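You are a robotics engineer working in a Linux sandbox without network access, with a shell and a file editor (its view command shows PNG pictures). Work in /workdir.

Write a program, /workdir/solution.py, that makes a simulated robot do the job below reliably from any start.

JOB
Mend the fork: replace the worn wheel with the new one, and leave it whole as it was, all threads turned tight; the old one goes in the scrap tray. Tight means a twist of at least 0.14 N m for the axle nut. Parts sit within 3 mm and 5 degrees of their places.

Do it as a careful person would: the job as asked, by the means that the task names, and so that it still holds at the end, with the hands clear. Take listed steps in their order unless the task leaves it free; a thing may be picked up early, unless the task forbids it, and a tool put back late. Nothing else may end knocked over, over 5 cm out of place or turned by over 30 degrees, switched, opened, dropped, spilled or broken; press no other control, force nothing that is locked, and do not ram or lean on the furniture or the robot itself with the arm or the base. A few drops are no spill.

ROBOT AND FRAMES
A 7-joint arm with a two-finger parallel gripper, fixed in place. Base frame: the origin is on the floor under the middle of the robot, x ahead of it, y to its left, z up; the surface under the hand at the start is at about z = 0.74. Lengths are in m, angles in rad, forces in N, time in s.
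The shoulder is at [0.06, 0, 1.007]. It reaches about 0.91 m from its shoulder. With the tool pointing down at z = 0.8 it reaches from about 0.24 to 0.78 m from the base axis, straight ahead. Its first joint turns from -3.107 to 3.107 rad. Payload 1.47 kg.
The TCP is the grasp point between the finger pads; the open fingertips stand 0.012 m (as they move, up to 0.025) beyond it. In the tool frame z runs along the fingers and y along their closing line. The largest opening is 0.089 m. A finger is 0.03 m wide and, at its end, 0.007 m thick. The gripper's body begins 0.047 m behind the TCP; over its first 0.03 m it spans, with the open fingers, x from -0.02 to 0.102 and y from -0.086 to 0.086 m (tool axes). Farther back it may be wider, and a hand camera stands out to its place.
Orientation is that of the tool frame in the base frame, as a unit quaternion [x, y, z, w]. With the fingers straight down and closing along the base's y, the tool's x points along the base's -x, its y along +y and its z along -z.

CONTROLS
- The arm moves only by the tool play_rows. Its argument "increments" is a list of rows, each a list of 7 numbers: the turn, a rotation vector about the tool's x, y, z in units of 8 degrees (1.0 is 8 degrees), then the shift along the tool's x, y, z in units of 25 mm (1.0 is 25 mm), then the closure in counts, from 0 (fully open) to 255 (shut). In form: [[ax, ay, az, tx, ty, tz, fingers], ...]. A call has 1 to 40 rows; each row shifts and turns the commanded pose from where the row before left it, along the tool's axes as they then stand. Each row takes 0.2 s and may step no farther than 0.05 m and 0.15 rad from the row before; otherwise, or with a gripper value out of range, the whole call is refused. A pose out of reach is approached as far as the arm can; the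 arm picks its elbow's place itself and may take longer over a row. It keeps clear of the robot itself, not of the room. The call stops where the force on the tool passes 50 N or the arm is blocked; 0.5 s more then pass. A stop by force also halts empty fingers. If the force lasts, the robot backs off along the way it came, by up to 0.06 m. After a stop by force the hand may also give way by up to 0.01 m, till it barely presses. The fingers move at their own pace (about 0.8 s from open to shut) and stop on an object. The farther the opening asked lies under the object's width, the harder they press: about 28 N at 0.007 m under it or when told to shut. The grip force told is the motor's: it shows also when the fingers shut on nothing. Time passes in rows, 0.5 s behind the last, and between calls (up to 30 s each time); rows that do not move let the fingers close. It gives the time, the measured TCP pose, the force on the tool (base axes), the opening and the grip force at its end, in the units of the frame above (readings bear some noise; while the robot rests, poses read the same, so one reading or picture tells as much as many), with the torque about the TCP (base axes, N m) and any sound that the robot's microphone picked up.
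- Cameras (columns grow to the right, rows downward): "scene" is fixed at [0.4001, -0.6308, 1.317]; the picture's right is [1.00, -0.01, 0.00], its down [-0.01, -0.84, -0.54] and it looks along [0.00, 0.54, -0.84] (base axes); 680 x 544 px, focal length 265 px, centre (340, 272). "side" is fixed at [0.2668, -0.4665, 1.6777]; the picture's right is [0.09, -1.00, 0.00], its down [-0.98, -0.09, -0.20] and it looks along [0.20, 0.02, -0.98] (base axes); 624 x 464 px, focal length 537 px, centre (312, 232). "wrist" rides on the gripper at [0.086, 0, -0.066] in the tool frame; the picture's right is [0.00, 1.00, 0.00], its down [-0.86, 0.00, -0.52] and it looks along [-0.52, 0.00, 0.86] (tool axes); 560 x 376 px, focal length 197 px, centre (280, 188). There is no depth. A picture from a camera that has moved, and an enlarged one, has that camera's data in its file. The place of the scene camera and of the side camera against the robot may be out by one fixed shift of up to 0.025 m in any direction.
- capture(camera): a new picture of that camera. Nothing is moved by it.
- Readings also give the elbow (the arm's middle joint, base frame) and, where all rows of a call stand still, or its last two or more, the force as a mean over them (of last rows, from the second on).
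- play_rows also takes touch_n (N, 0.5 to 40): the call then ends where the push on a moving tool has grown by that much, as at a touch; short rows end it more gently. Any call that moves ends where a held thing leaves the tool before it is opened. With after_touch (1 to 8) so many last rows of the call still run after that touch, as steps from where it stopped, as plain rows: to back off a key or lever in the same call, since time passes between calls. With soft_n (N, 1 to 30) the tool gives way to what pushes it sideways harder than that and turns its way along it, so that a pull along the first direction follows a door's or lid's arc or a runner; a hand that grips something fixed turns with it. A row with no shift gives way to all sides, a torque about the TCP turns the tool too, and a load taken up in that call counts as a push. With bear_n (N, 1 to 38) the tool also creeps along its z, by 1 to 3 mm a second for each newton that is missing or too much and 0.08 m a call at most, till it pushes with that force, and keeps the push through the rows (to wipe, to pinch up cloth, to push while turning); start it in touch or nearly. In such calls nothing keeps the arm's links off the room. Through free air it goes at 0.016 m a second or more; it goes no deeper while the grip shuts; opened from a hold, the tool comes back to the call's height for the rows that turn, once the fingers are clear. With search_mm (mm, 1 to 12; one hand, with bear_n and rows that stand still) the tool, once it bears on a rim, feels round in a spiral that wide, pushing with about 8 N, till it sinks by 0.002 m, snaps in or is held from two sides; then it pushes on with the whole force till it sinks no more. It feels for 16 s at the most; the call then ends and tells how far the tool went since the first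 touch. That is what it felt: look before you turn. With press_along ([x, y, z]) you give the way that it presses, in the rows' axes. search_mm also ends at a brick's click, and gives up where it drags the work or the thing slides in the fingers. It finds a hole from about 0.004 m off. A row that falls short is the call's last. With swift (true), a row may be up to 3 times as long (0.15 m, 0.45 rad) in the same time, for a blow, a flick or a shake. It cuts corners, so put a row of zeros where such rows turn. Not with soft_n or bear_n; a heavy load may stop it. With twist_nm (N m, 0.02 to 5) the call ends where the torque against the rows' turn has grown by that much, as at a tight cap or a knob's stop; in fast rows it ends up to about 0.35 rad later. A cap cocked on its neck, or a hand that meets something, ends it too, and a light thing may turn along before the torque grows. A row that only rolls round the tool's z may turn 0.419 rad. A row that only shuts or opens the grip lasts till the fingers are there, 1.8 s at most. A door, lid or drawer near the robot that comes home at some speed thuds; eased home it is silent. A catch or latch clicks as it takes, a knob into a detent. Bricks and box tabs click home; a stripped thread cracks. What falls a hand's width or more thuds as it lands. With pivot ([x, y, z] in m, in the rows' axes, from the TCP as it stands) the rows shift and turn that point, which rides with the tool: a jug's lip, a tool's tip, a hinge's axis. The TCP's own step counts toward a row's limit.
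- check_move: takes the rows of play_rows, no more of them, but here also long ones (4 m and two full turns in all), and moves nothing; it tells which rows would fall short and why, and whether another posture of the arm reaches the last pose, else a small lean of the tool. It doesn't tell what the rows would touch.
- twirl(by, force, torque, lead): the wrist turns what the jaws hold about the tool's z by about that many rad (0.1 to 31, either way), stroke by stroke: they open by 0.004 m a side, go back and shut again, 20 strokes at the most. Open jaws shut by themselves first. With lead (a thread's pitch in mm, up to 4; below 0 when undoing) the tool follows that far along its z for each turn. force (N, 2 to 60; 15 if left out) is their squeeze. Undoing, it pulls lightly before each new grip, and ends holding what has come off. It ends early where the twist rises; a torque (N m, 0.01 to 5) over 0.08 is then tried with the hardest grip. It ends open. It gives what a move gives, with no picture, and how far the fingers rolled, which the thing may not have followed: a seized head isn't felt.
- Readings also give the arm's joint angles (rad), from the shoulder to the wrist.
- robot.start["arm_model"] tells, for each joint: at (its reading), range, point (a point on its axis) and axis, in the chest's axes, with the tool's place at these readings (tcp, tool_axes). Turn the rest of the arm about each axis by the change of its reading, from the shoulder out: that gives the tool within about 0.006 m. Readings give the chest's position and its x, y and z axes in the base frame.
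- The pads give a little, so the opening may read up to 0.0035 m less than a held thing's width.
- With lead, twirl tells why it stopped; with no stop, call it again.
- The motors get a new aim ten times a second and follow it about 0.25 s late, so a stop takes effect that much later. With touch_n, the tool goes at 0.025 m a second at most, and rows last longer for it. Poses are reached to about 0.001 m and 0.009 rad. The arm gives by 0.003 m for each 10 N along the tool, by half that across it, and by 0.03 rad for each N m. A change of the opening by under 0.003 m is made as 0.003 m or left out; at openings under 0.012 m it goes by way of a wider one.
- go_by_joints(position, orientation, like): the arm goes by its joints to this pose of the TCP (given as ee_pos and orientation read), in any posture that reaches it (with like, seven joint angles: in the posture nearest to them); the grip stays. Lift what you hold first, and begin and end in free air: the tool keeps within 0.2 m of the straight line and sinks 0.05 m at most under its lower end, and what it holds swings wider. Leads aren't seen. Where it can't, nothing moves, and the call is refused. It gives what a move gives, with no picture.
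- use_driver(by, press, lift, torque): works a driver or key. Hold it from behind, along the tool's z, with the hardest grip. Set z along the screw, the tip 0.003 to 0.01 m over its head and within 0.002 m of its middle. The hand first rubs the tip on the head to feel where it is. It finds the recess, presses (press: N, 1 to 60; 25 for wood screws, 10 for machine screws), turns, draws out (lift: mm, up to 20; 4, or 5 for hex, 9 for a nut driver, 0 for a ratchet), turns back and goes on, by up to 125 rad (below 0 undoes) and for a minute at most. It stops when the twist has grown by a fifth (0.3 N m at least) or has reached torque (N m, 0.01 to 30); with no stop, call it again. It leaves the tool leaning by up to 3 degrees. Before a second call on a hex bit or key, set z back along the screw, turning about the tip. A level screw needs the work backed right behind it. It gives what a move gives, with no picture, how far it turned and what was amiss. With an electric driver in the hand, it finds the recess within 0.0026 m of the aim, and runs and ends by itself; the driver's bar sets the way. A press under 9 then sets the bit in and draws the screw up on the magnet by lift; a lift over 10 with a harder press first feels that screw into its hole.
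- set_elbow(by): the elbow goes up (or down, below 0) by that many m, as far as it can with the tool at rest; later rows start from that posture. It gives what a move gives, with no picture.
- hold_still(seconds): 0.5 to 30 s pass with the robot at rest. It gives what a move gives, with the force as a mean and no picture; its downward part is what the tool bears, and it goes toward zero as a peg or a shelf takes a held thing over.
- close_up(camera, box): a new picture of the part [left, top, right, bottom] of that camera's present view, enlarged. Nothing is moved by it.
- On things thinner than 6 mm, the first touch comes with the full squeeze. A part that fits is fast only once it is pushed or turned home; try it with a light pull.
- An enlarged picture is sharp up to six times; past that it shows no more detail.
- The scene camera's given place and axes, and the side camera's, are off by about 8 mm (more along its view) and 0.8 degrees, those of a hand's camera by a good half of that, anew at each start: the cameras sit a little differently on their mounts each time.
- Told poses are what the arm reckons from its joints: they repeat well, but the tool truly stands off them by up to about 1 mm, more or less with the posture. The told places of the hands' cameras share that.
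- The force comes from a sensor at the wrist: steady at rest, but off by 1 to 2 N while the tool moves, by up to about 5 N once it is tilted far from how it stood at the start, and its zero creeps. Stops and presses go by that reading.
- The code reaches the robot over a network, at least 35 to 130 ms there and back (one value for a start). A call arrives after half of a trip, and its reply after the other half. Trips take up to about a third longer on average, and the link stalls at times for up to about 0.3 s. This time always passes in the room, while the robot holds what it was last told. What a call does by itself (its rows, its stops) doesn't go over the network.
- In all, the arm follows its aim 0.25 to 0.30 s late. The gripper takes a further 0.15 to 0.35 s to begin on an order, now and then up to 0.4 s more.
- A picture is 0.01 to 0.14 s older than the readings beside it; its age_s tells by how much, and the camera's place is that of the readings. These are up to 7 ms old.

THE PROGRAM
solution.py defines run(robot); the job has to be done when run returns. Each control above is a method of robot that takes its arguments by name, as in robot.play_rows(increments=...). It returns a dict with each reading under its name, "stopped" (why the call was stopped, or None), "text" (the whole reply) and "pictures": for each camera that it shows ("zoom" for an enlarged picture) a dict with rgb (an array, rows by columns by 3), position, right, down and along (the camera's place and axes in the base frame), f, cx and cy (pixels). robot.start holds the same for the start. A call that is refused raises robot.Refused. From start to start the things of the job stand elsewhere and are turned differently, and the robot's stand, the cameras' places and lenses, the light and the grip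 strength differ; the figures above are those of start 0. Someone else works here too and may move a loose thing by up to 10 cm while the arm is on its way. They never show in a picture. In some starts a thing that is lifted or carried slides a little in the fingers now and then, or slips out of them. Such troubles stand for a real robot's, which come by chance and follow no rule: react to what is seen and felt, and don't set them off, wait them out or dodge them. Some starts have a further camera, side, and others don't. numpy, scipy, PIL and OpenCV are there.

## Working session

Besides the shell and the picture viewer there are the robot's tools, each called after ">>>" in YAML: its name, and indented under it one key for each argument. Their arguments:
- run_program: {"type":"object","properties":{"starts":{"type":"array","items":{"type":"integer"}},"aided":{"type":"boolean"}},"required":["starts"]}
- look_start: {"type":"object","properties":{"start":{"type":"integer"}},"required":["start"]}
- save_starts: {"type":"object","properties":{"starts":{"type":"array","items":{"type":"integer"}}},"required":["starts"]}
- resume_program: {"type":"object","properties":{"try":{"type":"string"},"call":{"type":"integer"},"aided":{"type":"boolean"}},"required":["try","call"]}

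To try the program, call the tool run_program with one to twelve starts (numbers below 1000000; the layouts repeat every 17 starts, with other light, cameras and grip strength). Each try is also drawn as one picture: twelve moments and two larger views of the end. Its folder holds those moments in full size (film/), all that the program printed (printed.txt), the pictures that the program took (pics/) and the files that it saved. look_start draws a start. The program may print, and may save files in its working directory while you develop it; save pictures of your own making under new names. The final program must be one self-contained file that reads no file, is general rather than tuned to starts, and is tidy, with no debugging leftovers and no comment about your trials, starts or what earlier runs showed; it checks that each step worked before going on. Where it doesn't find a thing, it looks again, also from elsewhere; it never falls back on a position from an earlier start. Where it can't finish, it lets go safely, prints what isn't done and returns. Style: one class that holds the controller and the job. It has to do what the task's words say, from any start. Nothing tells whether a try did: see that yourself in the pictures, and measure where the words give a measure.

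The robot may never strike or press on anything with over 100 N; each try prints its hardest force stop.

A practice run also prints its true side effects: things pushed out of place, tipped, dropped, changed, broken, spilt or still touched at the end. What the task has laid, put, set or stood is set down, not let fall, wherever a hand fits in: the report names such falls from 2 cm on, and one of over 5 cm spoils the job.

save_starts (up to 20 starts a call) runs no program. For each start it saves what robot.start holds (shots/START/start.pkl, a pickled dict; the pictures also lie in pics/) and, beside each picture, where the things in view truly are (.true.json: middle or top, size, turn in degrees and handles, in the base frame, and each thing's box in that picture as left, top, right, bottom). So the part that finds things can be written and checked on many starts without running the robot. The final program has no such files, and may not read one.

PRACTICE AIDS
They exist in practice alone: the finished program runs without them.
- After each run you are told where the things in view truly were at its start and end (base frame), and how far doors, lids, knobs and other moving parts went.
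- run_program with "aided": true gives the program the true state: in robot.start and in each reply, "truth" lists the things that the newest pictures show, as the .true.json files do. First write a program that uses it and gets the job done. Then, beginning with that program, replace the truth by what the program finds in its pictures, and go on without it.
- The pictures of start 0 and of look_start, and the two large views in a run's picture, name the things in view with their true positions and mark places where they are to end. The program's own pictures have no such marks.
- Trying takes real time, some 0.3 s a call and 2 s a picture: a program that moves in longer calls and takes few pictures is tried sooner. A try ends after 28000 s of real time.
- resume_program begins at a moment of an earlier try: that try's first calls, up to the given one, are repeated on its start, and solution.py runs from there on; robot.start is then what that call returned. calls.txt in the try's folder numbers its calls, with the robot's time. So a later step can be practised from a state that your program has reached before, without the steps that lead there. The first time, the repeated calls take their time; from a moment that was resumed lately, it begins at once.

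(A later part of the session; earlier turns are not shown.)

```bash
cd /workdir && ls && wc -l main.py && sed -n 1,330p main.py
```

```text
aided.py
ba.py
ba2.py
ba3.py
ba4.py
base.py
chaos.py
chaos_old.py
dat.py
dev.py
devtail.py
e1.py
e2.py
e3.py
e4.py
e5.py
e6.py
e7.py
e8.py
ed1.py
ed2.py
ed3.py
ed4.py
ed5.py
ed6.py
ed7.py
ed8.py
exp1.py
exp2.py
exp3.py
exp4.py
hub.py
kv.py
lg.py
main.py
main_v1.py
main_v2.py
main_v3.py
mk.py
mont.py
my
pics
runs
rv.py
shots
solution.py
staged.py
start0
t1.py
t10.py
t11.py
t2.py
t3.py
t4.py
t5.py
t6.py
t7.py
t8.py
t9.py
tl.py
tray_drop.py
vis.py
1210 main.py
"""Replaces the worn wheel of a fork that stands in its holder.

Things are found by fitting models of their edges to pictures. The wrist camera is first calibrated on the
fork itself. Every part is measured before it is gripped and again in the fingers, and is lowered by touch.
Poses are 4 x 4 matrices in the base frame. The fork's frame has its origin on the table under the axle and
its x along the leg; a part's frame has its origin at the foot of its bore.
"""
from contextlib import suppress
from itertools import product
from types import SimpleNamespace

import cv2
import numpy as np
from scipy import ndimage
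from scipy.spatial.transform import Rotation

UP = np.array([0.0, 0.0, 1.0])
TABLE = 0.74                # roughly; the true height is felt
OPEN = 0.0887               # the widest opening of the fingers
TIPS = 0.0248               # the shut fingertips stand this far beyond the TCP
LEANS = np.radians([(-40, -22, 0), (40, 66, 0)])    # the limits about the tool's axes, low over the table
DEEPEST, SHY = 0.008, 0.002  # the fingertips pass a grip's centre by at most, and a part's foot by at least this
ROLL_LIMIT = 2.7            # of the last joint, with a margin
REACH, WRIST = 0.708, 0.247  # from the shoulder to the wrist, and from there to the TCP
CARRY_HEIGHT = 0.135        # of the TCP over the table: a held part clears the fork
LOOKOUT_HEIGHT = 0.30       # the fingers clear all that stands on the table
AXLE_TOP = 0.0862
TRAY_FLOOR = 0.004
PITCH = 0.00125
TIGHT = 0.16                # N m, with a margin over what the job asks
GOOD_FIT, SURE_FIT = 0.55, 0.85     # the share of a model's edges that must be seen, and that ends a search
MAP_CELL, MAP_CELLS = 0.004, 220

# Colour cues, as weights on white-balanced red, green and blue. ANY takes a step in any colour.
RED = (1.0, -1.5, 0.5)
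YELLOW = (-0.1, 1.1, -1.0)
BLUE = (-1.0, 0.0, 1.0)
LIGHT = (1 / 3, 1 / 3, 1 / 3)
DARK = (-1 / 3, -1 / 3, -1 / 3)
ANY = (0.0, 0.0, 0.0)


# ---------------------------------------------------------------- poses

def wrap(angle):
    return (angle + np.pi) % (2 * np.pi) - np.pi


def unit(vectors):
    return vectors / (np.linalg.norm(vectors, axis=-1, keepdims=True) + 1e-12)


def frame(position=(0, 0, 0), turn=(0, 0, 0)):
    """A pose from a position and a rotation vector."""
    pose = np.eye(4)
    pose[:3, :3] = Rotation.from_rotvec(turn).as_matrix()
    pose[:3, 3] = position
    return pose


def pointing_down(position, yaw):
    return frame(position, yaw * UP) @ frame(turn=(np.pi, 0, 0))


def between(first, second):
    """The second pose in the frame of the first."""
    return np.linalg.inv(first) @ second


def nudged(pose, change):
    """The pose, shifted and turned along its own axes."""
    return pose @ frame(change[:3], change[3:])


def lifted(pose, height):
    return frame(height * UP) @ pose


def at_height(pose, z):
    return lifted(pose, z - pose[2, 3])


def apply(pose, points):
    return np.asarray(points) @ pose[:3, :3].T + pose[:3, 3]


def turn_of(pose):
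    return Rotation.from_matrix(pose[:3, :3]).as_rotvec()


def yaw_of(pose):
    return np.arctan2(pose[1, 0], pose[0, 0])


def tilt_of(pose, up=1):
    """How far the pose's z leans from straight up, or with up = -1 from straight down."""
    return np.arccos(np.clip(up * pose[2, 2], -1, 1))


def angle(first, second):
    return np.linalg.norm(turn_of(between(first, second)))


def distance(first, second):
    return np.linalg.norm(first[:3, 3] - second[:3, 3])


# ---------------------------------------------------------------- models

def arc(radius, centre=(0, 0), span=(0, 2 * np.pi), count=40):
    """Points on a circle, each with its outward normal."""
    angles = span[0] + (span[1] - span[0]) * (np.arange(count) + 0.5) / count
    normals = np.column_stack([np.cos(angles), np.sin(angles)])
    return np.hstack([centre + radius * normals, normals])


def line(start, end, count=24):
    """Points on a line that has the inside on its left, each with its outward normal."""
    normal = np.subtract(end, start)[::-1] * (1, -1)
    return np.array([[*point, *normal / np.linalg.norm(normal)] for point in np.linspace(start, end, count)])


def rectangle(x0, x1, half, corner):
    return np.vstack([line((x0 + corner, -half), (x1 - corner, -half)), line((x1, corner - half), (x1, half - corner)),
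                      line((x1 - corner, half), (x0 + corner, half)), line((x0, half - corner), (x0, corner - half))])


def edge(curve, z, cue, face=1, wall=0.0, steepest=1.0):
    """A curve on a top (face 1) or bottom (face -1), inside which the colour cue is higher. Without a wall it is
    a mark that shows with its face; with one it is part of the outline, in views no steeper than this sine."""
    zeros = np.zeros((len(curve), 1))
    return SimpleNamespace(points=np.hstack([curve[:, :2], zeros + z]), normals=np.hstack([curve[:, 2:], zeros]),
                           cue=cue, face=face, wall=wall, steepest=steepest)


def prism(curve, bottom, top, cue):
    return [edge(curve, z, cue, face, (top - bottom) / 2) for z, face in ((top, 1), (bottom, -1))]


def leg_edges(foot):
    outline = np.vstack([arc(0.0179, span=(np.pi / 2, 1.5 * np.pi), count=28), line((0, -0.0179), (0.0615, -0.0179)),
                         line((0.0621, -0.0173), (0.0621, 0.0173), 20), line((0.0615, 0.0179), (0, 0.0179))])
    holes = np.vstack([arc(0.0035, (0.0533, y), count=14) for y in (-0.01, 0.01)])
    return prism(outline, foot, foot + 0.01, RED) + [edge(holes, foot + 0.01, ANY), edge(holes, foot, ANY, -1)]


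def wheel_edges(tyre_cue, core_cue):
    core, bore = arc(0.027, count=50), arc(0.00427, count=30)
    return prism(arc(0.03785, count=50), 0.0014, 0.0224, tyre_cue) + [
        edge(core, 0.0238, core_cue), edge(bore, 0.035, DARK), edge(arc(0.00964), 0.035, LIGHT),
        edge(core, 0.0, core_cue, -1), edge(bore, 0.0, DARK, -1), edge(arc(0.0205), 0.0345, ANY, 1, 0.001, 0.4)]


def turns(yaws, pitches=(0,), rolls=(0,)):
    """Orientations to try in a search: so many yaws, with each of these pitches and rolls in degrees."""
    angles = product(np.arange(yaws) * 360 / yaws, pitches, rolls)
    return [frame(turn=turn) for turn in Rotation.from_euler('ZYX', list(angles), degrees=True).as_rotvec()]


def model(name, edges, **facts):
    """A thing's description. middle: the point it is searched by; ring: the radius round it at which colour passes
    the test; grid: the step of the search; flat, tipped, leaning: its orientations; blocks: the thing's bulk, as x
    from, x to, half width and top; pinches: the ways to grip it, the usual one first; seat: the height of its foot
    in the fork."""
    return SimpleNamespace(name=name, edges=edges, points=np.vstack([each.points for each in edges]), **facts)


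def pinch(centre, width, closing=(0, 0, 0), lean=np.inf):
    """A way to grip a part: closing turns the closing line from its y; lean limits the fingers' angle to its axis."""
    return SimpleNamespace(centre=centre, width=width, closing=closing, lean=lean)


def tinted(cue):
    return lambda rgb: rgb @ cue > 0.25 * (rgb.max(axis=-1) + 0.1)


BY_FACES, BY_ENDS = (np.pi / 2, 0, 0), (0, 0, np.pi / 2)
ROUND = dict(round=True, flat=turns(1), tipped=turns(1, (180,)) + turns(24, (90,)),
             leaning=turns(18, (22, 45, 67, 113, 135, 158)))
WHEEL = dict(ROUND, middle=(0, 0, 0.012), grid=0.004, blocks=[(-0.038, 0.038, 0.038, 0.035)], seat=0.031,
             pinches=[pinch((0, 0, 0.012), 0.0756), pinch((0, 0, 0.0175), 0.035, BY_FACES),
                      pinch((0, 0, 0.0345), 0.0456, lean=0.1)])

NUT = model('axle nut', prism(arc(0.01275, count=61), 0.0028, 0.013, YELLOW) + [
    edge(arc(0.00434, count=30), 0.013, ANY), edge(arc(0.0046, count=30), 0.0, ANY, -1),
    edge(arc(0.0078, count=30), 0.0, ANY, -1), edge(arc(0.0078, count=30), 0.0, YELLOW, -1, 0.001, 0.25)],
    middle=(0, 0, 0.00775), ring=0.0085, test=tinted(YELLOW), grid=0.0015, blocks=[(-0.013, 0.013, 0.013, 0.013)],
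    pinches=[pinch((0, 0, 0.00775), 0.0257), pinch((0, 0, 0.0065), 0.013, BY_FACES)], seat=0.077, **ROUND)
LEG = model('fork leg', leg_edges(0.0) + [
    edge(arc(0.00453, count=20), 0.01, ANY), edge(arc(0.00453, count=20), 0.0, ANY, -1)],
    middle=(0.022, 0, 0.005), ring=0.008, test=tinted(RED), grid=0.003, round=False, flat=turns(48),
    tipped=turns(48, rolls=(90,)), leaning=turns(24, (-40, -20, 0, 20, 40), (-60, -30, 0, 30, 60, 90)),
    blocks=[(-0.018, 0.062, 0.018, 0.01)], seat=0.067,
    pinches=[pinch((0.024, 0, 0.005), 0.036), pinch((0.024, 0, 0.005), 0.01, BY_FACES),
             pinch((0.022, 0, 0.005), 0.08, BY_ENDS), pinch((0.046, 0, 0.005), 0.036), pinch((0.004, 0, 0.005), 0.036)])
NEW = model('new wheel', wheel_edges(BLUE, np.negative(BLUE)), ring=0.03, test=tinted(BLUE), **WHEEL)
OLD = model('worn wheel', wheel_edges(ANY, DARK), ring=0.022, test=lambda rgb: rgb.max(axis=-1) < 0.55, **WHEEL)
TRAY = model('scrap tray', prism(rectangle(-0.0565, 0.0565, 0.0673, 0.014), 0.0, 0.0275, YELLOW),
             middle=(0, 0, 0.02), ring=0.048, test=tinted(YELLOW), grid=0.005, round=False, flat=turns(72)[:36],
             blocks=[(-0.0575, 0.0575, 0.0675, 0.028)])
FORK = model('fork', prism(rectangle(-0.049, 0.0992, 0.0555, 0.002), 0.0, 0.0074, DARK) + leg_edges(LEG.seat) + [
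    edge(arc(0.01275, count=61), NUT.seat + 0.013, YELLOW), edge(arc(0.00434, count=30), NUT.seat + 0.013, ANY)],
    middle=(0.038, 0, 0.077), ring=0.008, test=tinted(RED), grid=0.003, round=False, flat=turns(72),
    blocks=[(-0.049, 0.099, 0.056, 0.008), (-0.018, 0.062, 0.018, 0.031), (-0.005, 0.005, 0.005, AXLE_TOP),
            (0.044, 0.096, 0.024, 0.075), (0.066, 0.075, 0.034, 0.083)])


def corners(block):
    x0, x1, half, top = block
    return np.array(list(product((x0, x1), (-half, half), (0, top))))


def middle_of(thing, pose):
    return apply(pose, thing.middle)


def lowest(thing, pose):
    return apply(pose, thing.points)[:, 2].min()


def turned_over(part, pose):
    return pose @ frame(part.middle, (np.pi, 0, 0)) @ frame(np.negative(part.middle))


def gap_to(thing, pose, points):
    """How far these points stay from a thing's bulk. Heights are known well, so room over it counts fivefold."""
    points, gaps = apply(np.linalg.inv(pose), points), []
    for x0, x1, half, top in thing.blocks:
        corner = half * thing.round
        outside = np.abs(points[:, :2] - ((x0 + x1) / 2, 0)) - ((x1 - x0) / 2, half) + corner
        beside = np.linalg.norm(np.maximum(outside, 0), axis=1) + np.minimum(outside.max(axis=1), 0) - corner
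        beside = np.maximum(beside, -beside - 0.008) if thing is TRAY else beside       # the tray is only walls
        gaps.append(np.maximum(beside, 5 * (points[:, 2] - top)).min())
    return min(gaps)


def showing(thing, eye):
    """The edge points that show from an eye in the thing's frame, as rows of place, outward way and cue."""
    rows = []
    for each in thing.edges:
        points, rays = each.points, unit(eye - each.points)
        slope, facing = rays[:, 2], np.sum(rays * each.normals, axis=1)
        ways = each.normals * np.abs(slope)[:, None] - np.outer(np.sign(slope) * facing, UP)
        if not each.wall:
            shown = each.face * slope > 0.25
        else:
            shown = ((each.face * slope > 0) != (facing > 0)) & (np.abs(slope) <= each.steepest)
            for k in np.flatnonzero((facing * np.roll(facing, 1) < 0) & (np.abs(slope) < 0.6)):     # the wall's ends
                way = np.array([-rays[k, 1], rays[k, 0], 0])
                way *= np.sign(way @ (each.normals[k] + each.normals[k - 1]))
                rows += [[[*(points[k] - each.face * down * UP), *way, *each.cue]]
                         for down in np.arange(0.0015, each.wall, 0.0015)]
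        rows.append(np.hstack([points, ways, np.tile(each.cue, (len(points), 1))])[shown])
    rows = np.vstack(rows)
    rows[:, 3:6] = unit(rows[:, 3:6])
    return rows


# ---------------------------------------------------------------- the hand

def tips_at(gap):
    """How far the fingertips stand beyond the TCP."""
    return 0.0254 - 2.75 * (gap - 0.02) ** 2


def opening_for(width):
    return min(OPEN, width + 0.021)


def hand_points(width):
    """Points, in the tool frame, under the gripper's body and on fingers that open round a thing this wide."""
    half, tips = opening_for(width) / 2, tips_at(width)
    sections = ((width / 2, tips), (half + 0.007, tips), (half + 0.014, 0.0), (half + 0.03, -0.025))
    fingers = [(x, side * y, z) for x, side, (y, z) in product((-0.015, 0, 0.015), (-1, 1), sections)]
    return np.array(fingers + list(product(np.linspace(-0.02, 0.11, 12), np.linspace(-0.086, 0.086, 15), [-0.047])))


def usual_grasp(part, pose, yaw):
    """The tool's pose, at this yaw, for holding a level part in the usual way."""
    grip = part.pinches[0]
    depth = min(DEEPEST, grip.centre[2] - SHY)
    return pointing_down(apply(pose, grip.centre) + (tips_at(grip.width) - depth) * UP, yaw)


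def grasps(part, pose):
    """Each way to grip a part from above, as the tool's pose and the pinch; the fingertips stay over its foot."""
    spins = np.arctan2(pose[2, 1], pose[2, 0]) + np.arange(12) * np.pi / 12 if part.round else [0.0]
    ways = Rotation.from_euler('YZ', list(product(np.arange(32) * np.pi / 16, (0, np.pi)))).as_rotvec()
    for grip, spin in product(part.pinches, spins):
        centre = pose @ frame(grip.centre, spin * UP) @ frame(turn=grip.closing)
        for tool in (centre @ frame(turn=way) for way in ways):
            drop = np.abs(tool[2, :2]) @ (0.015, opening_for(grip.width) / 2)
            depth = min(DEEPEST, tool[2, 3] - drop - SHY - lowest(part, pose))
            if tilt_of(tool, -1) < 0.45 and depth > -0.001 and tilt_of(between(pose, tool), -1) < grip.lean:
                yield tool @ frame((0, 0, depth - tips_at(grip.width))), grip


def levelling(in_hand):
    """The lean of a tool that points down which brings the held part most nearly upright."""
    axis = np.cross(in_hand[:3, 2], -UP)
    return frame(turn=np.clip(unit(axis) * tilt_of(in_hand, -1), *LEANS))


# ---------------------------------------------------------------- pictures

def white_of(picture):
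    """The colour of the bright, nearly grey surfaces that fill much of a wide picture."""
    pixels = picture['rgb'][::4, ::4].reshape(-1, 3) + 1.0
    pixels = pixels[pixels.sum(axis=1) >= np.median(pixels.sum(axis=1))]
    tint = np.ptp(pixels, axis=1) / pixels.max(axis=1)
    return np.median(pixels[tint <= np.quantile(tint, 0.7)], axis=0)


def make_view(picture, white, correction=np.eye(4)):
    told = np.eye(4)
    told[:3] = np.column_stack([picture[key] for key in ('right', 'down', 'along', 'position')])
    image = cv2.GaussianBlur((picture['rgb'] / white).astype(np.float32), (0, 0), 0.7)
    return SimpleNamespace(image=image, told=told, pose=told @ correction, f=picture['f'],
                           centre=np.array([picture['cx'], picture['cy']]) - 0.5)


def project(view, points):
    local = (points - view.pose[:3, 3]) @ view.pose[:3, :3]
    return view.centre + view.f * local[..., :2] / np.maximum(local[..., 2:], 1e-3)


def colours(view, points):
    """The colours that show at a grid of points; NaN outside the picture."""
    return cv2.remap(view.image, project(view, points).astype(np.float32), None, cv2.INTER_LINEAR,
                     borderMode=cv2.BORDER_CONSTANT, borderValue=(np.nan,) * 3)
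```

```bash
cd /workdir && sed -n 330,760p main.py
```

```text
                     borderMode=cv2.BORDER_CONSTANT, borderValue=(np.nan,) * 3)


def contrast(cues, inner, outer):
    """How much each edge's cue falls from the inner colours to the outer ones (edges by samples by 3)."""
    step = inner - outer
    signed = np.einsum('nkc,nc->nk', step, cues)
    return np.where(cues.any(axis=1)[:, None], signed, np.linalg.norm(step, axis=2) / 1.7)


def ring_of(thing):
    return edge(arc(thing.ring, count=12), 0, ANY).points


def has_colour(thing, view, rings):
    """For each ring of points, whether enough of it shows in the thing's colour."""
    return thing.test(colours(view, rings)).mean(axis=1) > 0.3


def seek(thing, view, around, radius, orientations):
    """Likely poses, each with a score, of a thing that lies near a point and at its height."""
    steps = np.arange(-radius, radius, thing.grid)
    places = np.stack(np.meshgrid(steps, steps, [0.0]), axis=-1).reshape(-1, 3)
    places = around + thing.middle[2] * UP + places[np.linalg.norm(places, axis=1) <= radius]
    places = np.concatenate([some[has_colour(thing, view, some[:, None] + ring_of(thing))]
                             for some in np.array_split(places, len(places) // 30000 + 1)])
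    eye, tiles, found = view.pose[:3, 3], np.round((places[:, :2] - around[:2]) / 0.1) @ (1, 1000), []
    for tile, turn in product(np.unique(tiles), orientations):
        pose = turn @ frame(np.negative(thing.middle))
        rays = places[tiles == tile] - eye
        middles = eye + rays * (around[2] - lowest(thing, pose) - eye[2]) / rays[:, 2:]
        rows = showing(thing, apply(np.linalg.inv(pose), eye - middles.mean(axis=0)))[::3]
        inner, outer = (colours(view, apply(pose, rows[:, :3] + side * thing.grid * rows[:, 3:6])[:, None] + middles)
                        for side in (-1, 1))
        step = contrast(rows[:, 6:], inner, outer) / (np.maximum(inner, outer).max(axis=2) + 0.1)
        scores = np.clip(np.nan_to_num(step) / 0.3, -0.5, 1).mean(axis=0)
        found.append((scores.max(), frame(middles[np.argmax(scores)]) @ pose))
    return found


def likeliest(thing, found, view, places, each=1):
    """The best of the poses that a search found: some unlike ones for each of the best places in the picture."""
    groups, axes = [], [2] if thing.round else [0, 2]
    for score, pose in sorted(found, key=lambda result: -result[0])[:400]:
        offset = middle_of(thing, pose) - view.pose[:3, 3]
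        group = next((poses for ray, poses in groups if np.linalg.norm(np.cross(offset, ray)) < 0.03), [])
        alike = any(distance(pose, other) < 0.02 and np.abs(pose - other)[:3, axes].max() < 0.45 for other in group)
        if score > 0.25 and len(group) < each and not alike:
            if not group:
                groups.append((unit(offset), group))
            group.append(pose)
    return [poses for _, poses in groups[:places]]


def match(thing, pose, view, reach):
    """Looks across each edge, within reach, for the step in colour that belongs to it."""
    rows, in_camera = showing(thing, between(pose, view.pose)[:3, 3]), between(view.pose, pose)
    points, ways = rows[:, :3], rows[:, 3:6]
    pixel = np.linalg.norm(apply(in_camera, thing.middle)) / view.f
    span = np.clip(reach / pixel, 2, 80)
    offsets = np.arange(-np.ceil(span) - 2, np.ceil(span) + 2.1, 0.5)
    profile = colours(view, apply(pose, points[:, None] + pixel * offsets[:, None] * ways[:, None]))
    inside = np.isfinite(profile).all(axis=(1, 2))
    profile, offsets = np.nan_to_num(profile), offsets[3:-3]
    steps = contrast(rows[:, 6:], profile[:, :-4], profile[:, 4:]) / (profile.max(axis=2).mean(axis=1)[:, None] + 0.1)
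    peaks = (steps[:, 1:-1] > steps[:, :-2]) & (steps[:, 1:-1] >= steps[:, 2:])
    best = np.argmax(peaks * steps[:, 1:-1] * np.exp(-(offsets / span) ** 2), axis=1)
    before, peak, after = (steps[np.arange(len(rows)), best + k] for k in range(3))
    shift = offsets[best] + 0.25 * np.clip((after - before) / (2 * peak - before - after + 1e-9), -1, 1)
    rays, ways = unit(apply(in_camera, points + pixel * shift[:, None] * ways)), ways @ in_camera[:3, :3].T
    return SimpleNamespace(points=points, planes=ways - rays * np.sum(rays * ways, axis=1, keepdims=True), pixel=pixel,
                           weights=np.clip((peak - 0.04) / 0.08, 0, 1) * inside * peaks.any(axis=1))


def misses(found, pose, view):
    """How far the edges lie from the planes of sight through the steps that were found for them."""
    return np.sum(apply(between(view.pose, pose), found.points) * found.planes, axis=1)


def settle(errors_of, weights, start, spread, tolerance):
    """Robust least squares; spread tells how far each unknown may plausibly lie from zero."""
    values, spread = np.array(start, float), np.array(spread)
    for _ in range(4):
        errors = errors_of(values)
        slopes = np.column_stack([(errors_of(values + step) - errors) / 1e-3 for step in np.diag(spread) * 1e-3])
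        trust = weights / (1 + (errors / tolerance) ** 2) ** 2 / (3 * tolerance) ** 2
        normal = slopes.T @ (slopes * trust[:, None]) + np.eye(len(values))
        values -= spread * np.linalg.solve(normal, slopes.T @ (trust * errors) + values / spread)
    return values


def fit(thing, pose, view, depth=0.004, tilt=0.04):
    """Refines a thing's pose on its edges. quality is the share of them that agree, evidence their lead in number."""
    spread = (max(0.005, depth), max(0.005, depth), depth, tilt, tilt, 1e-5 if thing.round else max(0.08, tilt))
    change = np.zeros(6)
    for reach in (max(0.004, 2 * thing.grid), 0.004, 0.0025, 0.0015, 0.001, 0.0007):
        found = match(thing, nudged(pose, change), view, reach)
        change = settle(lambda values: misses(found, nudged(pose, values), view), found.weights, change, spread,
                        max(0.4 * reach, 0.8 * found.pixel))
    pose = nudged(pose, change)
    agreeing = found.weights * (np.abs(misses(found, pose, view)) < max(0.0005, 0.2 * thing.grid, found.pixel))
    return SimpleNamespace(pose=pose, quality=agreeing.mean(), evidence=np.sum(agreeing - 0.4))


def best_fit(thing, guesses, view, enough=1.0, **freedom):
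    """The best of the fits from several guesses, or the first that is good enough."""
    best = SimpleNamespace(pose=None, quality=0.0, evidence=-np.inf)
    for guess in guesses:
        best = max(best, fit(thing, guess, view, **freedom), key=lambda result: result.evidence)
        if best.quality >= enough:
            break
    return best


def either_way_up(part, pose, view):
    """The better of the fits of a round part at this pose and turned over."""
    return best_fit(part, [pose, turned_over(part, pose)], view, depth=0.01, tilt=0.2)


def calibrate(views, poses):
    """The camera's correction and the fork's pose that agree with the fork as fitted in each view."""
    found = [match(FORK, pose, view, 0.0008) for view, pose in zip(views, poses)]
    middle = frame(np.mean([pose[:3, 3] for pose in poses], axis=0), yaw_of(poses[-1]) * UP)

    def errors_of(values):
        for view in views:
            view.pose = nudged(view.told, values[:6])
        return np.concatenate([misses(f, nudged(middle, values[6:]), view) for f, view in zip(found, views)])

    weights, values = np.concatenate([f.weights for f in found]), np.zeros(12)
    spread = [0.008] * 3 + [0.012] * 3 + [0.01] * 3 + [1e-5, 1e-5, 0.05]
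    for tolerance in (0.02, 0.004, 0.001, 0.0004):
        values = settle(errors_of, weights, values, spread, tolerance)
    agreement = np.average(np.abs(errors_of(values)) < 0.0007, weights=weights)
    return frame(values[:3], values[3:6]), nudged(middle, values[6:]), agreement


def map_table(view, fork, known):
    """For a grid in the fork's frame, the distance to the nearest clutter or table edge; negative beyond it."""
    light = cv2.GaussianBlur(view.image.mean(axis=2), (0, 0), 0.7)
    slope = np.hypot(*np.gradient(np.log(light + 0.02)))
    tint = np.ptp(view.image, axis=2) / (view.image.max(axis=2) + 0.1)
    clutter = ((slope > 0.028) | (tint > 0.2) | (light < 0.35)).astype(np.uint8)
    for thing, pose in known:
        for x0, x1, half, top in thing.blocks:
            outline = project(view, apply(pose, corners((x0 - 0.01, x1 + 0.01, half + 0.01, top))))
            cv2.fillConvexPoly(clutter, cv2.convexHull(outline.astype(np.int32)), 0)
    labels = ndimage.label(clutter)[0]
    clutter[np.bincount(labels.ravel())[labels] < 20] = 0
    steps = (np.arange(MAP_CELLS) - MAP_CELLS // 2) * MAP_CELL
    grid = apply(fork, np.stack(np.meshgrid(steps, steps, [0.0], indexing='ij'), axis=-1)[:, :, 0])
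    bare = cv2.remap(clutter, project(view, grid).astype(np.float32), None, cv2.INTER_NEAREST, borderValue=1) == 0
    labels = ndimage.label(ndimage.distance_transform_edt(bare) > 6)[0]       # no leaking through narrow gaps
    bare &= ndimage.distance_transform_edt(labels != labels[MAP_CELLS // 2, MAP_CELLS // 2]) <= 9
    return (ndimage.distance_transform_edt(bare) - ndimage.distance_transform_edt(~bare)) * MAP_CELL


# ---------------------------------------------------------------- the robot

class ForkRepair:
    """The controller and the job. InterruptedError marks a mishap that calls for another try at the same
    part, RuntimeError one that ends the job."""

    def __init__(self, robot):
        self.robot = robot
        self.reading = robot.start
        self.aim = self.tool
        self.closure = 0
        self.shoulder = np.add(robot.start['chest position'], robot.start['arm_model']['point'][1])
        picture = robot.start['pictures']['wrist']
        self.white = white_of(picture)
        self.lens = make_view(picture, self.white)
        self.camera_on_tool = between(self.tool, self.lens.told)
        self.correction = np.eye(4)
        self.table = TABLE
        self.fork = None
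        self.room = None
        self.where = {}         # the last known pose of each loose thing, by name
        self.taken_spots = []   # places on the table where something unseen was in the way
        self.fallen = None      # the part that may lie any way up
        self.strays = []        # fallen parts that are still to be fetched
        self.held = None
        self.in_hand = None     # the held part's pose in the tool frame
        self.width = None       # of the fingers on it

    # ------------------------------------------------------------ moving

    @property
    def tool(self):
        return frame(self.reading['ee_pos'], Rotation.from_quat(self.reading['orientation']).as_rotvec())

    @property
    def working_yaw(self):
        """The hand's yaw at the fork: the fingers close across the leg, the camera is on the open side."""
        return yaw_of(self.fork) + np.pi

    def bearing(self, pose):
        return np.arctan2(pose[1, 3] - self.shoulder[1], pose[0, 3] - self.shoulder[0])

    def roll(self, pose):
        """How far the last joint is turned from the middle of its range at this pose."""
        return wrap(yaw_of(pose) - self.bearing(pose))

    def over_table(self, bearing, radius, height, roll):
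        x, y = self.shoulder[:2] + radius * np.array([np.cos(bearing), np.sin(bearing)])
        return pointing_down((x, y, self.table + height), bearing + roll)

    def within_reach(self, pose):
        """The pose, leaning outward about the TCP as far as the arm needs to get there."""
        wrist = apply(pose, (0, 0, -WRIST)) - self.shoulder
        excess = np.hypot(*wrist[:2]) - np.sqrt(REACH ** 2 - wrist[2] ** 2)
        leaning = frame(turn=np.arcsin(np.clip(excess / WRIST, 0, 0.6)) * unit(np.cross(wrist, UP))) @ pose
        leaning[:3, 3] = pose[:3, 3]
        return leaning

    def command(self, control, **arguments):
        self.reading = getattr(self.robot, control)(**arguments)
        if self.held and self.reading['finger_gap'] < self.width - 0.004:
            self.fallen, self.held, self.aim = self.held, None, self.tool
            self.where[self.fallen.name] = self.tool @ self.in_hand
            raise InterruptedError(f'the {self.fallen.name} slipped out of the fingers')
        return self.reading['stopped']

    def rows_to(self, goal, step):
        """Rows along a straight line, turning the way round that keeps the last joint in its range."""
        start, wound = self.aim, -self.reading['joint angles'][6]
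        spin = self.roll(goal) - wound - wrap(self.roll(start) - wound) + wrap(self.bearing(goal) - self.bearing(start))
        if abs(wrap(spin)) < 0.2:
            spin = wrap(spin)
        lean = turn_of(between(frame(turn=spin * UP) @ start, goal))
        count = int(max(1, np.ceil(distance(start, goal) / step), np.ceil((abs(spin) + np.linalg.norm(lean)) / 0.14)))
        rows, last = [], start
        for share in np.arange(1, count + 1) / count:
            pose = frame(turn=share * spin * UP) @ start @ frame(turn=share * lean)
            pose[:3, 3] = (1 - share) * start[:3, 3] + share * goal[:3, 3]
            change, last = between(last, pose), pose
            rows.append([*(turn_of(change) / np.radians(8)).tolist(), *(change[:3, 3] / 0.025).tolist(), self.closure])
        return rows

    def move(self, pose, step=0.03, **guard):
        """Goes straight to a pose; tells whether it got there without being stopped."""
        goal = self.within_reach(pose)
        for _ in range(2):
            start, rows = self.aim[:3, 3], self.rows_to(goal, step)
            for first in range(0, len(rows), 40):
                stopped = self.command('play_rows', increments=rows[first:first + 40], **guard)
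                if stopped:
                    self.aim = self.tool
                    if 'as much as was asked' in stopped:       # a touch leaves the aim on its line
                        way = (goal[:3, 3] - start) / (np.linalg.norm(goal[:3, 3] - start) + 1e-9)
                        self.aim[:3, :3] = goal[:3, :3]
                        self.aim[:3, 3] = start + way * ((self.aim[:3, 3] - start) @ way)
                    return False
            error = between(goal, self.tool)
            if np.linalg.norm(error[:3, 3]) < 0.002 and np.linalg.norm(turn_of(error)) < 0.02:
                self.aim = goal @ frame(0.3 * error[:3, 3], 0.3 * turn_of(error))
                return True
            self.aim = self.tool
        return distance(goal, self.tool) < 0.004

    def rise(self, height=CARRY_HEIGHT):
        if self.aim[2, 3] < self.table + height - 0.002:
            self.move(at_height(self.aim, self.table + height), step=0.02)

    def straighten_over(self, pose, height):
        if tilt_of(pose, -1) > 0.6:
            self.move(pointing_down((*pose[:2, 3], height), yaw_of(pose)))

    def unwind(self):
        """Brings the arm back to its plain posture, elbow up, if it has wound far away from that."""
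        joints, bearing = self.reading['joint angles'], self.bearing(self.tool)
        if max(abs(wrap(joints[0] - bearing)), abs(joints[2]), abs(joints[4])) > 1.3:
            self.rise(LOOKOUT_HEIGHT + 0.05)
            pose = self.over_table(bearing, 0.48, LOOKOUT_HEIGHT + 0.05, 0.0)
            with suppress(self.robot.Refused):      # the arm can go on as it stands
                self.command('go_by_joints', position=pose[:3, 3].tolist(), like=[bearing, 0, 0, 1.6, 0, 1.5, 0],
                             orientation=Rotation.from_matrix(pose[:3, :3]).as_quat().tolist())
            self.aim = self.tool

    def travel(self, pose):
        """Goes to a pose at or over the carrying height: up, across with no strong lean, and down."""
        height = max(pose[2, 3], self.aim[2, 3], self.table + CARRY_HEIGHT)
        self.rise(height - self.table)
        self.straighten_over(self.aim, height)
        if not self.held:
            self.unwind()
        self.straighten_over(pose, height)
        guard = dict(touch_n=8) if self.behind_fork(pose) or self.behind_fork(self.aim) else {}
        if (self.move(at_height(pose, height), **guard) or not guard) and height > pose[2, 3] + 0.002:
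            self.move(pose, **guard)

    def set_fingers(self, gap):
        self.closure = int(np.clip(round(255 * (1 - gap / OPEN)), 0, 255))
        self.command('play_rows', increments=[[0, 0, 0, 0, 0, 0, self.closure]])

    def grips(self, width):
        """Whether the fingers press on a thing this wide, and on nothing along with it."""
        return -0.003 < self.reading['finger_gap'] - width < 0.0015 and self.reading['gripper_force'] > 8

    # ------------------------------------------------------------ looking

    def look(self):
        return make_view(self.robot.capture(camera='wrist')['pictures']['wrist'], self.white, self.correction)

    def zoom(self, thing, pose, margin=0.008):
        """An enlarged picture of the place where a thing is expected."""
        self.lens.pose = self.tool @ self.camera_on_tool @ self.correction
        points = apply(pose, thing.points)
        pixels = project(self.lens, np.vstack([points + margin * way for way in (*np.eye(3), *-np.eye(3))]))
        size = np.array(self.lens.image.shape[1::-1])
        half = size / 2 * np.clip(np.max(np.ptp(pixels, axis=0) / size) * 1.1, 1 / 6, 1)
        middle = np.clip((pixels.min(axis=0) + pixels.max(axis=0)) / 2, half, size - half)
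        reply = self.robot.close_up(camera='wrist', box=[int(edge) for edge in (*(middle - half), *(middle + half))])
        return make_view(reply['pictures']['zoom'], self.white, self.correction)

    def measure(self, thing, pose, least=GOOD_FIT):
        """The exact pose of a thing that is about at this pose, or None if it isn't there."""
        view = self.zoom(thing, pose)
        best = best_fit(thing, [lifted(pose, height) for height in (0, 0.004, -0.004)], view, enough=0.8)
        if thing is self.fallen and thing.round:
            best = either_way_up(thing, best.pose, view)
        best = fit(thing, best.pose, view)
        return self.settled(thing, best.pose) if best.quality >= least else None

    def settled(self, thing, pose):
        """A measured pose without its noise: flat or on edge if it nearly is, and not under the table."""
        tilt = tilt_of(pose)
        error = tilt - np.pi / 2 * round(tilt / (np.pi / 2))
        if abs(error) < 0.05 + 0.15 * np.sin(tilt):
            middle = middle_of(thing, pose)
            pose = frame(middle, error * unit(np.cross(pose[:3, 2], UP))) @ frame(-middle) @ pose
        return lifted(pose, max(0.0, self.table - lowest(thing, pose)))

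    def measure_fork(self, rough, radius, least):
        """The fork's pose as the camera sees it now, and that view; the camera's height may be off."""
        view = self.zoom(FORK, rough, radius)
        around = apply(rough, (FORK.middle[0], 0, 0))
        searches = [seek(FORK, view, around + height * UP, 2 * radius, FORK.flat) for height in (0, -0.01, 0.01)]
        guesses = [poses[0] for found in searches for poses in likeliest(FORK, found, view, 1)]
        best = best_fit(FORK, guesses, view, depth=0.01, tilt=0.02)
        return (best.pose if best.quality >= least else None), view

    def measure_in_hand(self):
        """Updates the held part's pose in the fingers; tells whether it was seen."""
        middle = middle_of(self.held, self.in_hand)
        slides = [self.tool @ frame(middle + (x, 0, z), (0, tip, 0)) @ frame(-middle) @ self.in_hand
                  for tip, x, z in product((0, 0.15, -0.15), (0, 0.005, -0.005), (0, 0.004, 0.008))]
        best = best_fit(self.held, slides, self.zoom(self.held, slides[0]), enough=0.7, tilt=0.08)
        if best.quality >= GOOD_FIT:
            self.in_hand = between(self.tool, best.pose)
        return best.quality >= GOOD_FIT

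    def lookouts(self, thing):
        """Poses to look from: over where the thing was, from several sides, then over the whole table."""
        places = [apply(self.fork, (x, -0.08, LOOKOUT_HEIGHT)) for x in (-0.08, 0.08, 0.2)]
        if thing.name in self.where:
            x, y, _ = middle_of(thing, self.where[thing.name])
            places = [(x, y, self.table + height) for height in (CARRY_HEIGHT + 0.005, 0.2)] + places
        for place in places:
            bearing = self.bearing(frame(place))
            first = np.clip(wrap(self.working_yaw - bearing), -ROLL_LIMIT, ROLL_LIMIT)
            for roll in (first, first - 2.1 * np.sign(first), -2.1 * np.sign(first)):
                yield pointing_down(place, bearing + roll)

    def may_be(self, thing, pose, view):
        """Rules out lookalikes: parts beyond this table, and the new wheel in place of the worn one."""
        if thing is OLD and has_colour(NEW, view, apply(pose, NEW.middle + ring_of(NEW))[None])[0]:
            return False
        if thing is TRAY or thing.name not in self.where:
            return True
        return self.room_at(pose[None, :3, 3])[0] > (0.01 if self.behind_fork(pose) else -0.03)

    def has_room(self, thing, pose):
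        """Rules out poses that reach into the table or, for round parts, into the fork."""
        points = apply(lifted(pose, 0.006), thing.points)
        return points[:, 2].min() > self.table and (not thing.round or gap_to(FORK, self.fork, points) > -0.006)

    def guesses_for(self, thing, view):
        """Groups of likely poses in a wide view: upright on the table, or for a fallen part also back in its seat
        or any way up on or against the fork or the tray."""
        table = [(np.append(self.tool[:2, 3], self.table), 0.3)]
        searches = [(table, thing.flat, 2)]
        if thing is self.fallen:
            yield [self.seat(thing)]
            perches = [(apply(self.fork, (0.02, 0, height)), 0.12 - 0.4 * height)
                       for height in (0.0, NEW.seat, LEG.seat) if height <= thing.seat]
            perches += [(self.where[TRAY.name][:3, 3], 0.11)] * (thing is OLD)
            anywhere = table + perches
            searches = [(anywhere, thing.flat, 3), (anywhere, thing.tipped, 6), (perches, thing.leaning, 8)]
        for spaces, orientations, each in searches:
            found = [result for around, radius in spaces for result in seek(thing, view, around, radius, orientations)]
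            found = [(score, pose) for score, pose in found if self.may_be(thing, pose, view)]
            yield from likeliest(thing, found, view, 3, each)

    def spot(self, thing, view):
        """Looks closely at the likely places in a wide view; gives the thing's pose, or None."""
        best = SimpleNamespace(quality=0.0, evidence=-np.inf)
        for guesses in self.guesses_for(thing, view):
            close = self.zoom(thing, guesses[0], 0.015)
            fits = [fit(thing, guess, close, 0.01, 0.2 if thing is self.fallen else 0.02) for guess in guesses]
            if thing is self.fallen and thing.round:
                fits = [either_way_up(thing, each.pose, close) for each in fits if each.quality > 0.45]
            fits = [each for each in fits if self.may_be(thing, each.pose, close) and self.has_room(thing, each.pose)]
            best = max([best] + fits, key=lambda result: result.evidence)
            if best.quality > SURE_FIT:
                break
        pose = self.measure(thing, best.pose) if best.quality >= GOOD_FIT else None
        if pose is not None and (self.behind_fork(pose) or thing is self.fallen and best.quality < SURE_FIT):
            return self.confirm(thing, pose)
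        return pose

    def confirm(self, thing, pose):
        """Measures a thing again from a step aside, which tells it from a shadow or a drawing on the leaflet."""
        self.travel(frame(-0.06 * self.fork[:3, 1]) @ self.aim)
        again = self.measure(thing, pose)
        if again is not None and np.linalg.norm(middle_of(thing, again) - middle_of(thing, pose)) < 0.006:
            return again
        return None

    def locate(self, thing, skip=0):
        """Finds a loose thing, looking from one place after another; the first few may be skipped."""
        for lookout in list(self.lookouts(thing))[skip:]:
            self.travel(lookout)
            known = thing.name in self.where and thing is not self.fallen
            pose = self.measure(thing, self.where[thing.name]) if known else None
            if pose is None:
                pose = self.spot(thing, self.look())
            if pose is not None:
                self.where[thing.name] = pose
                return pose
            if thing is not TRAY:
```

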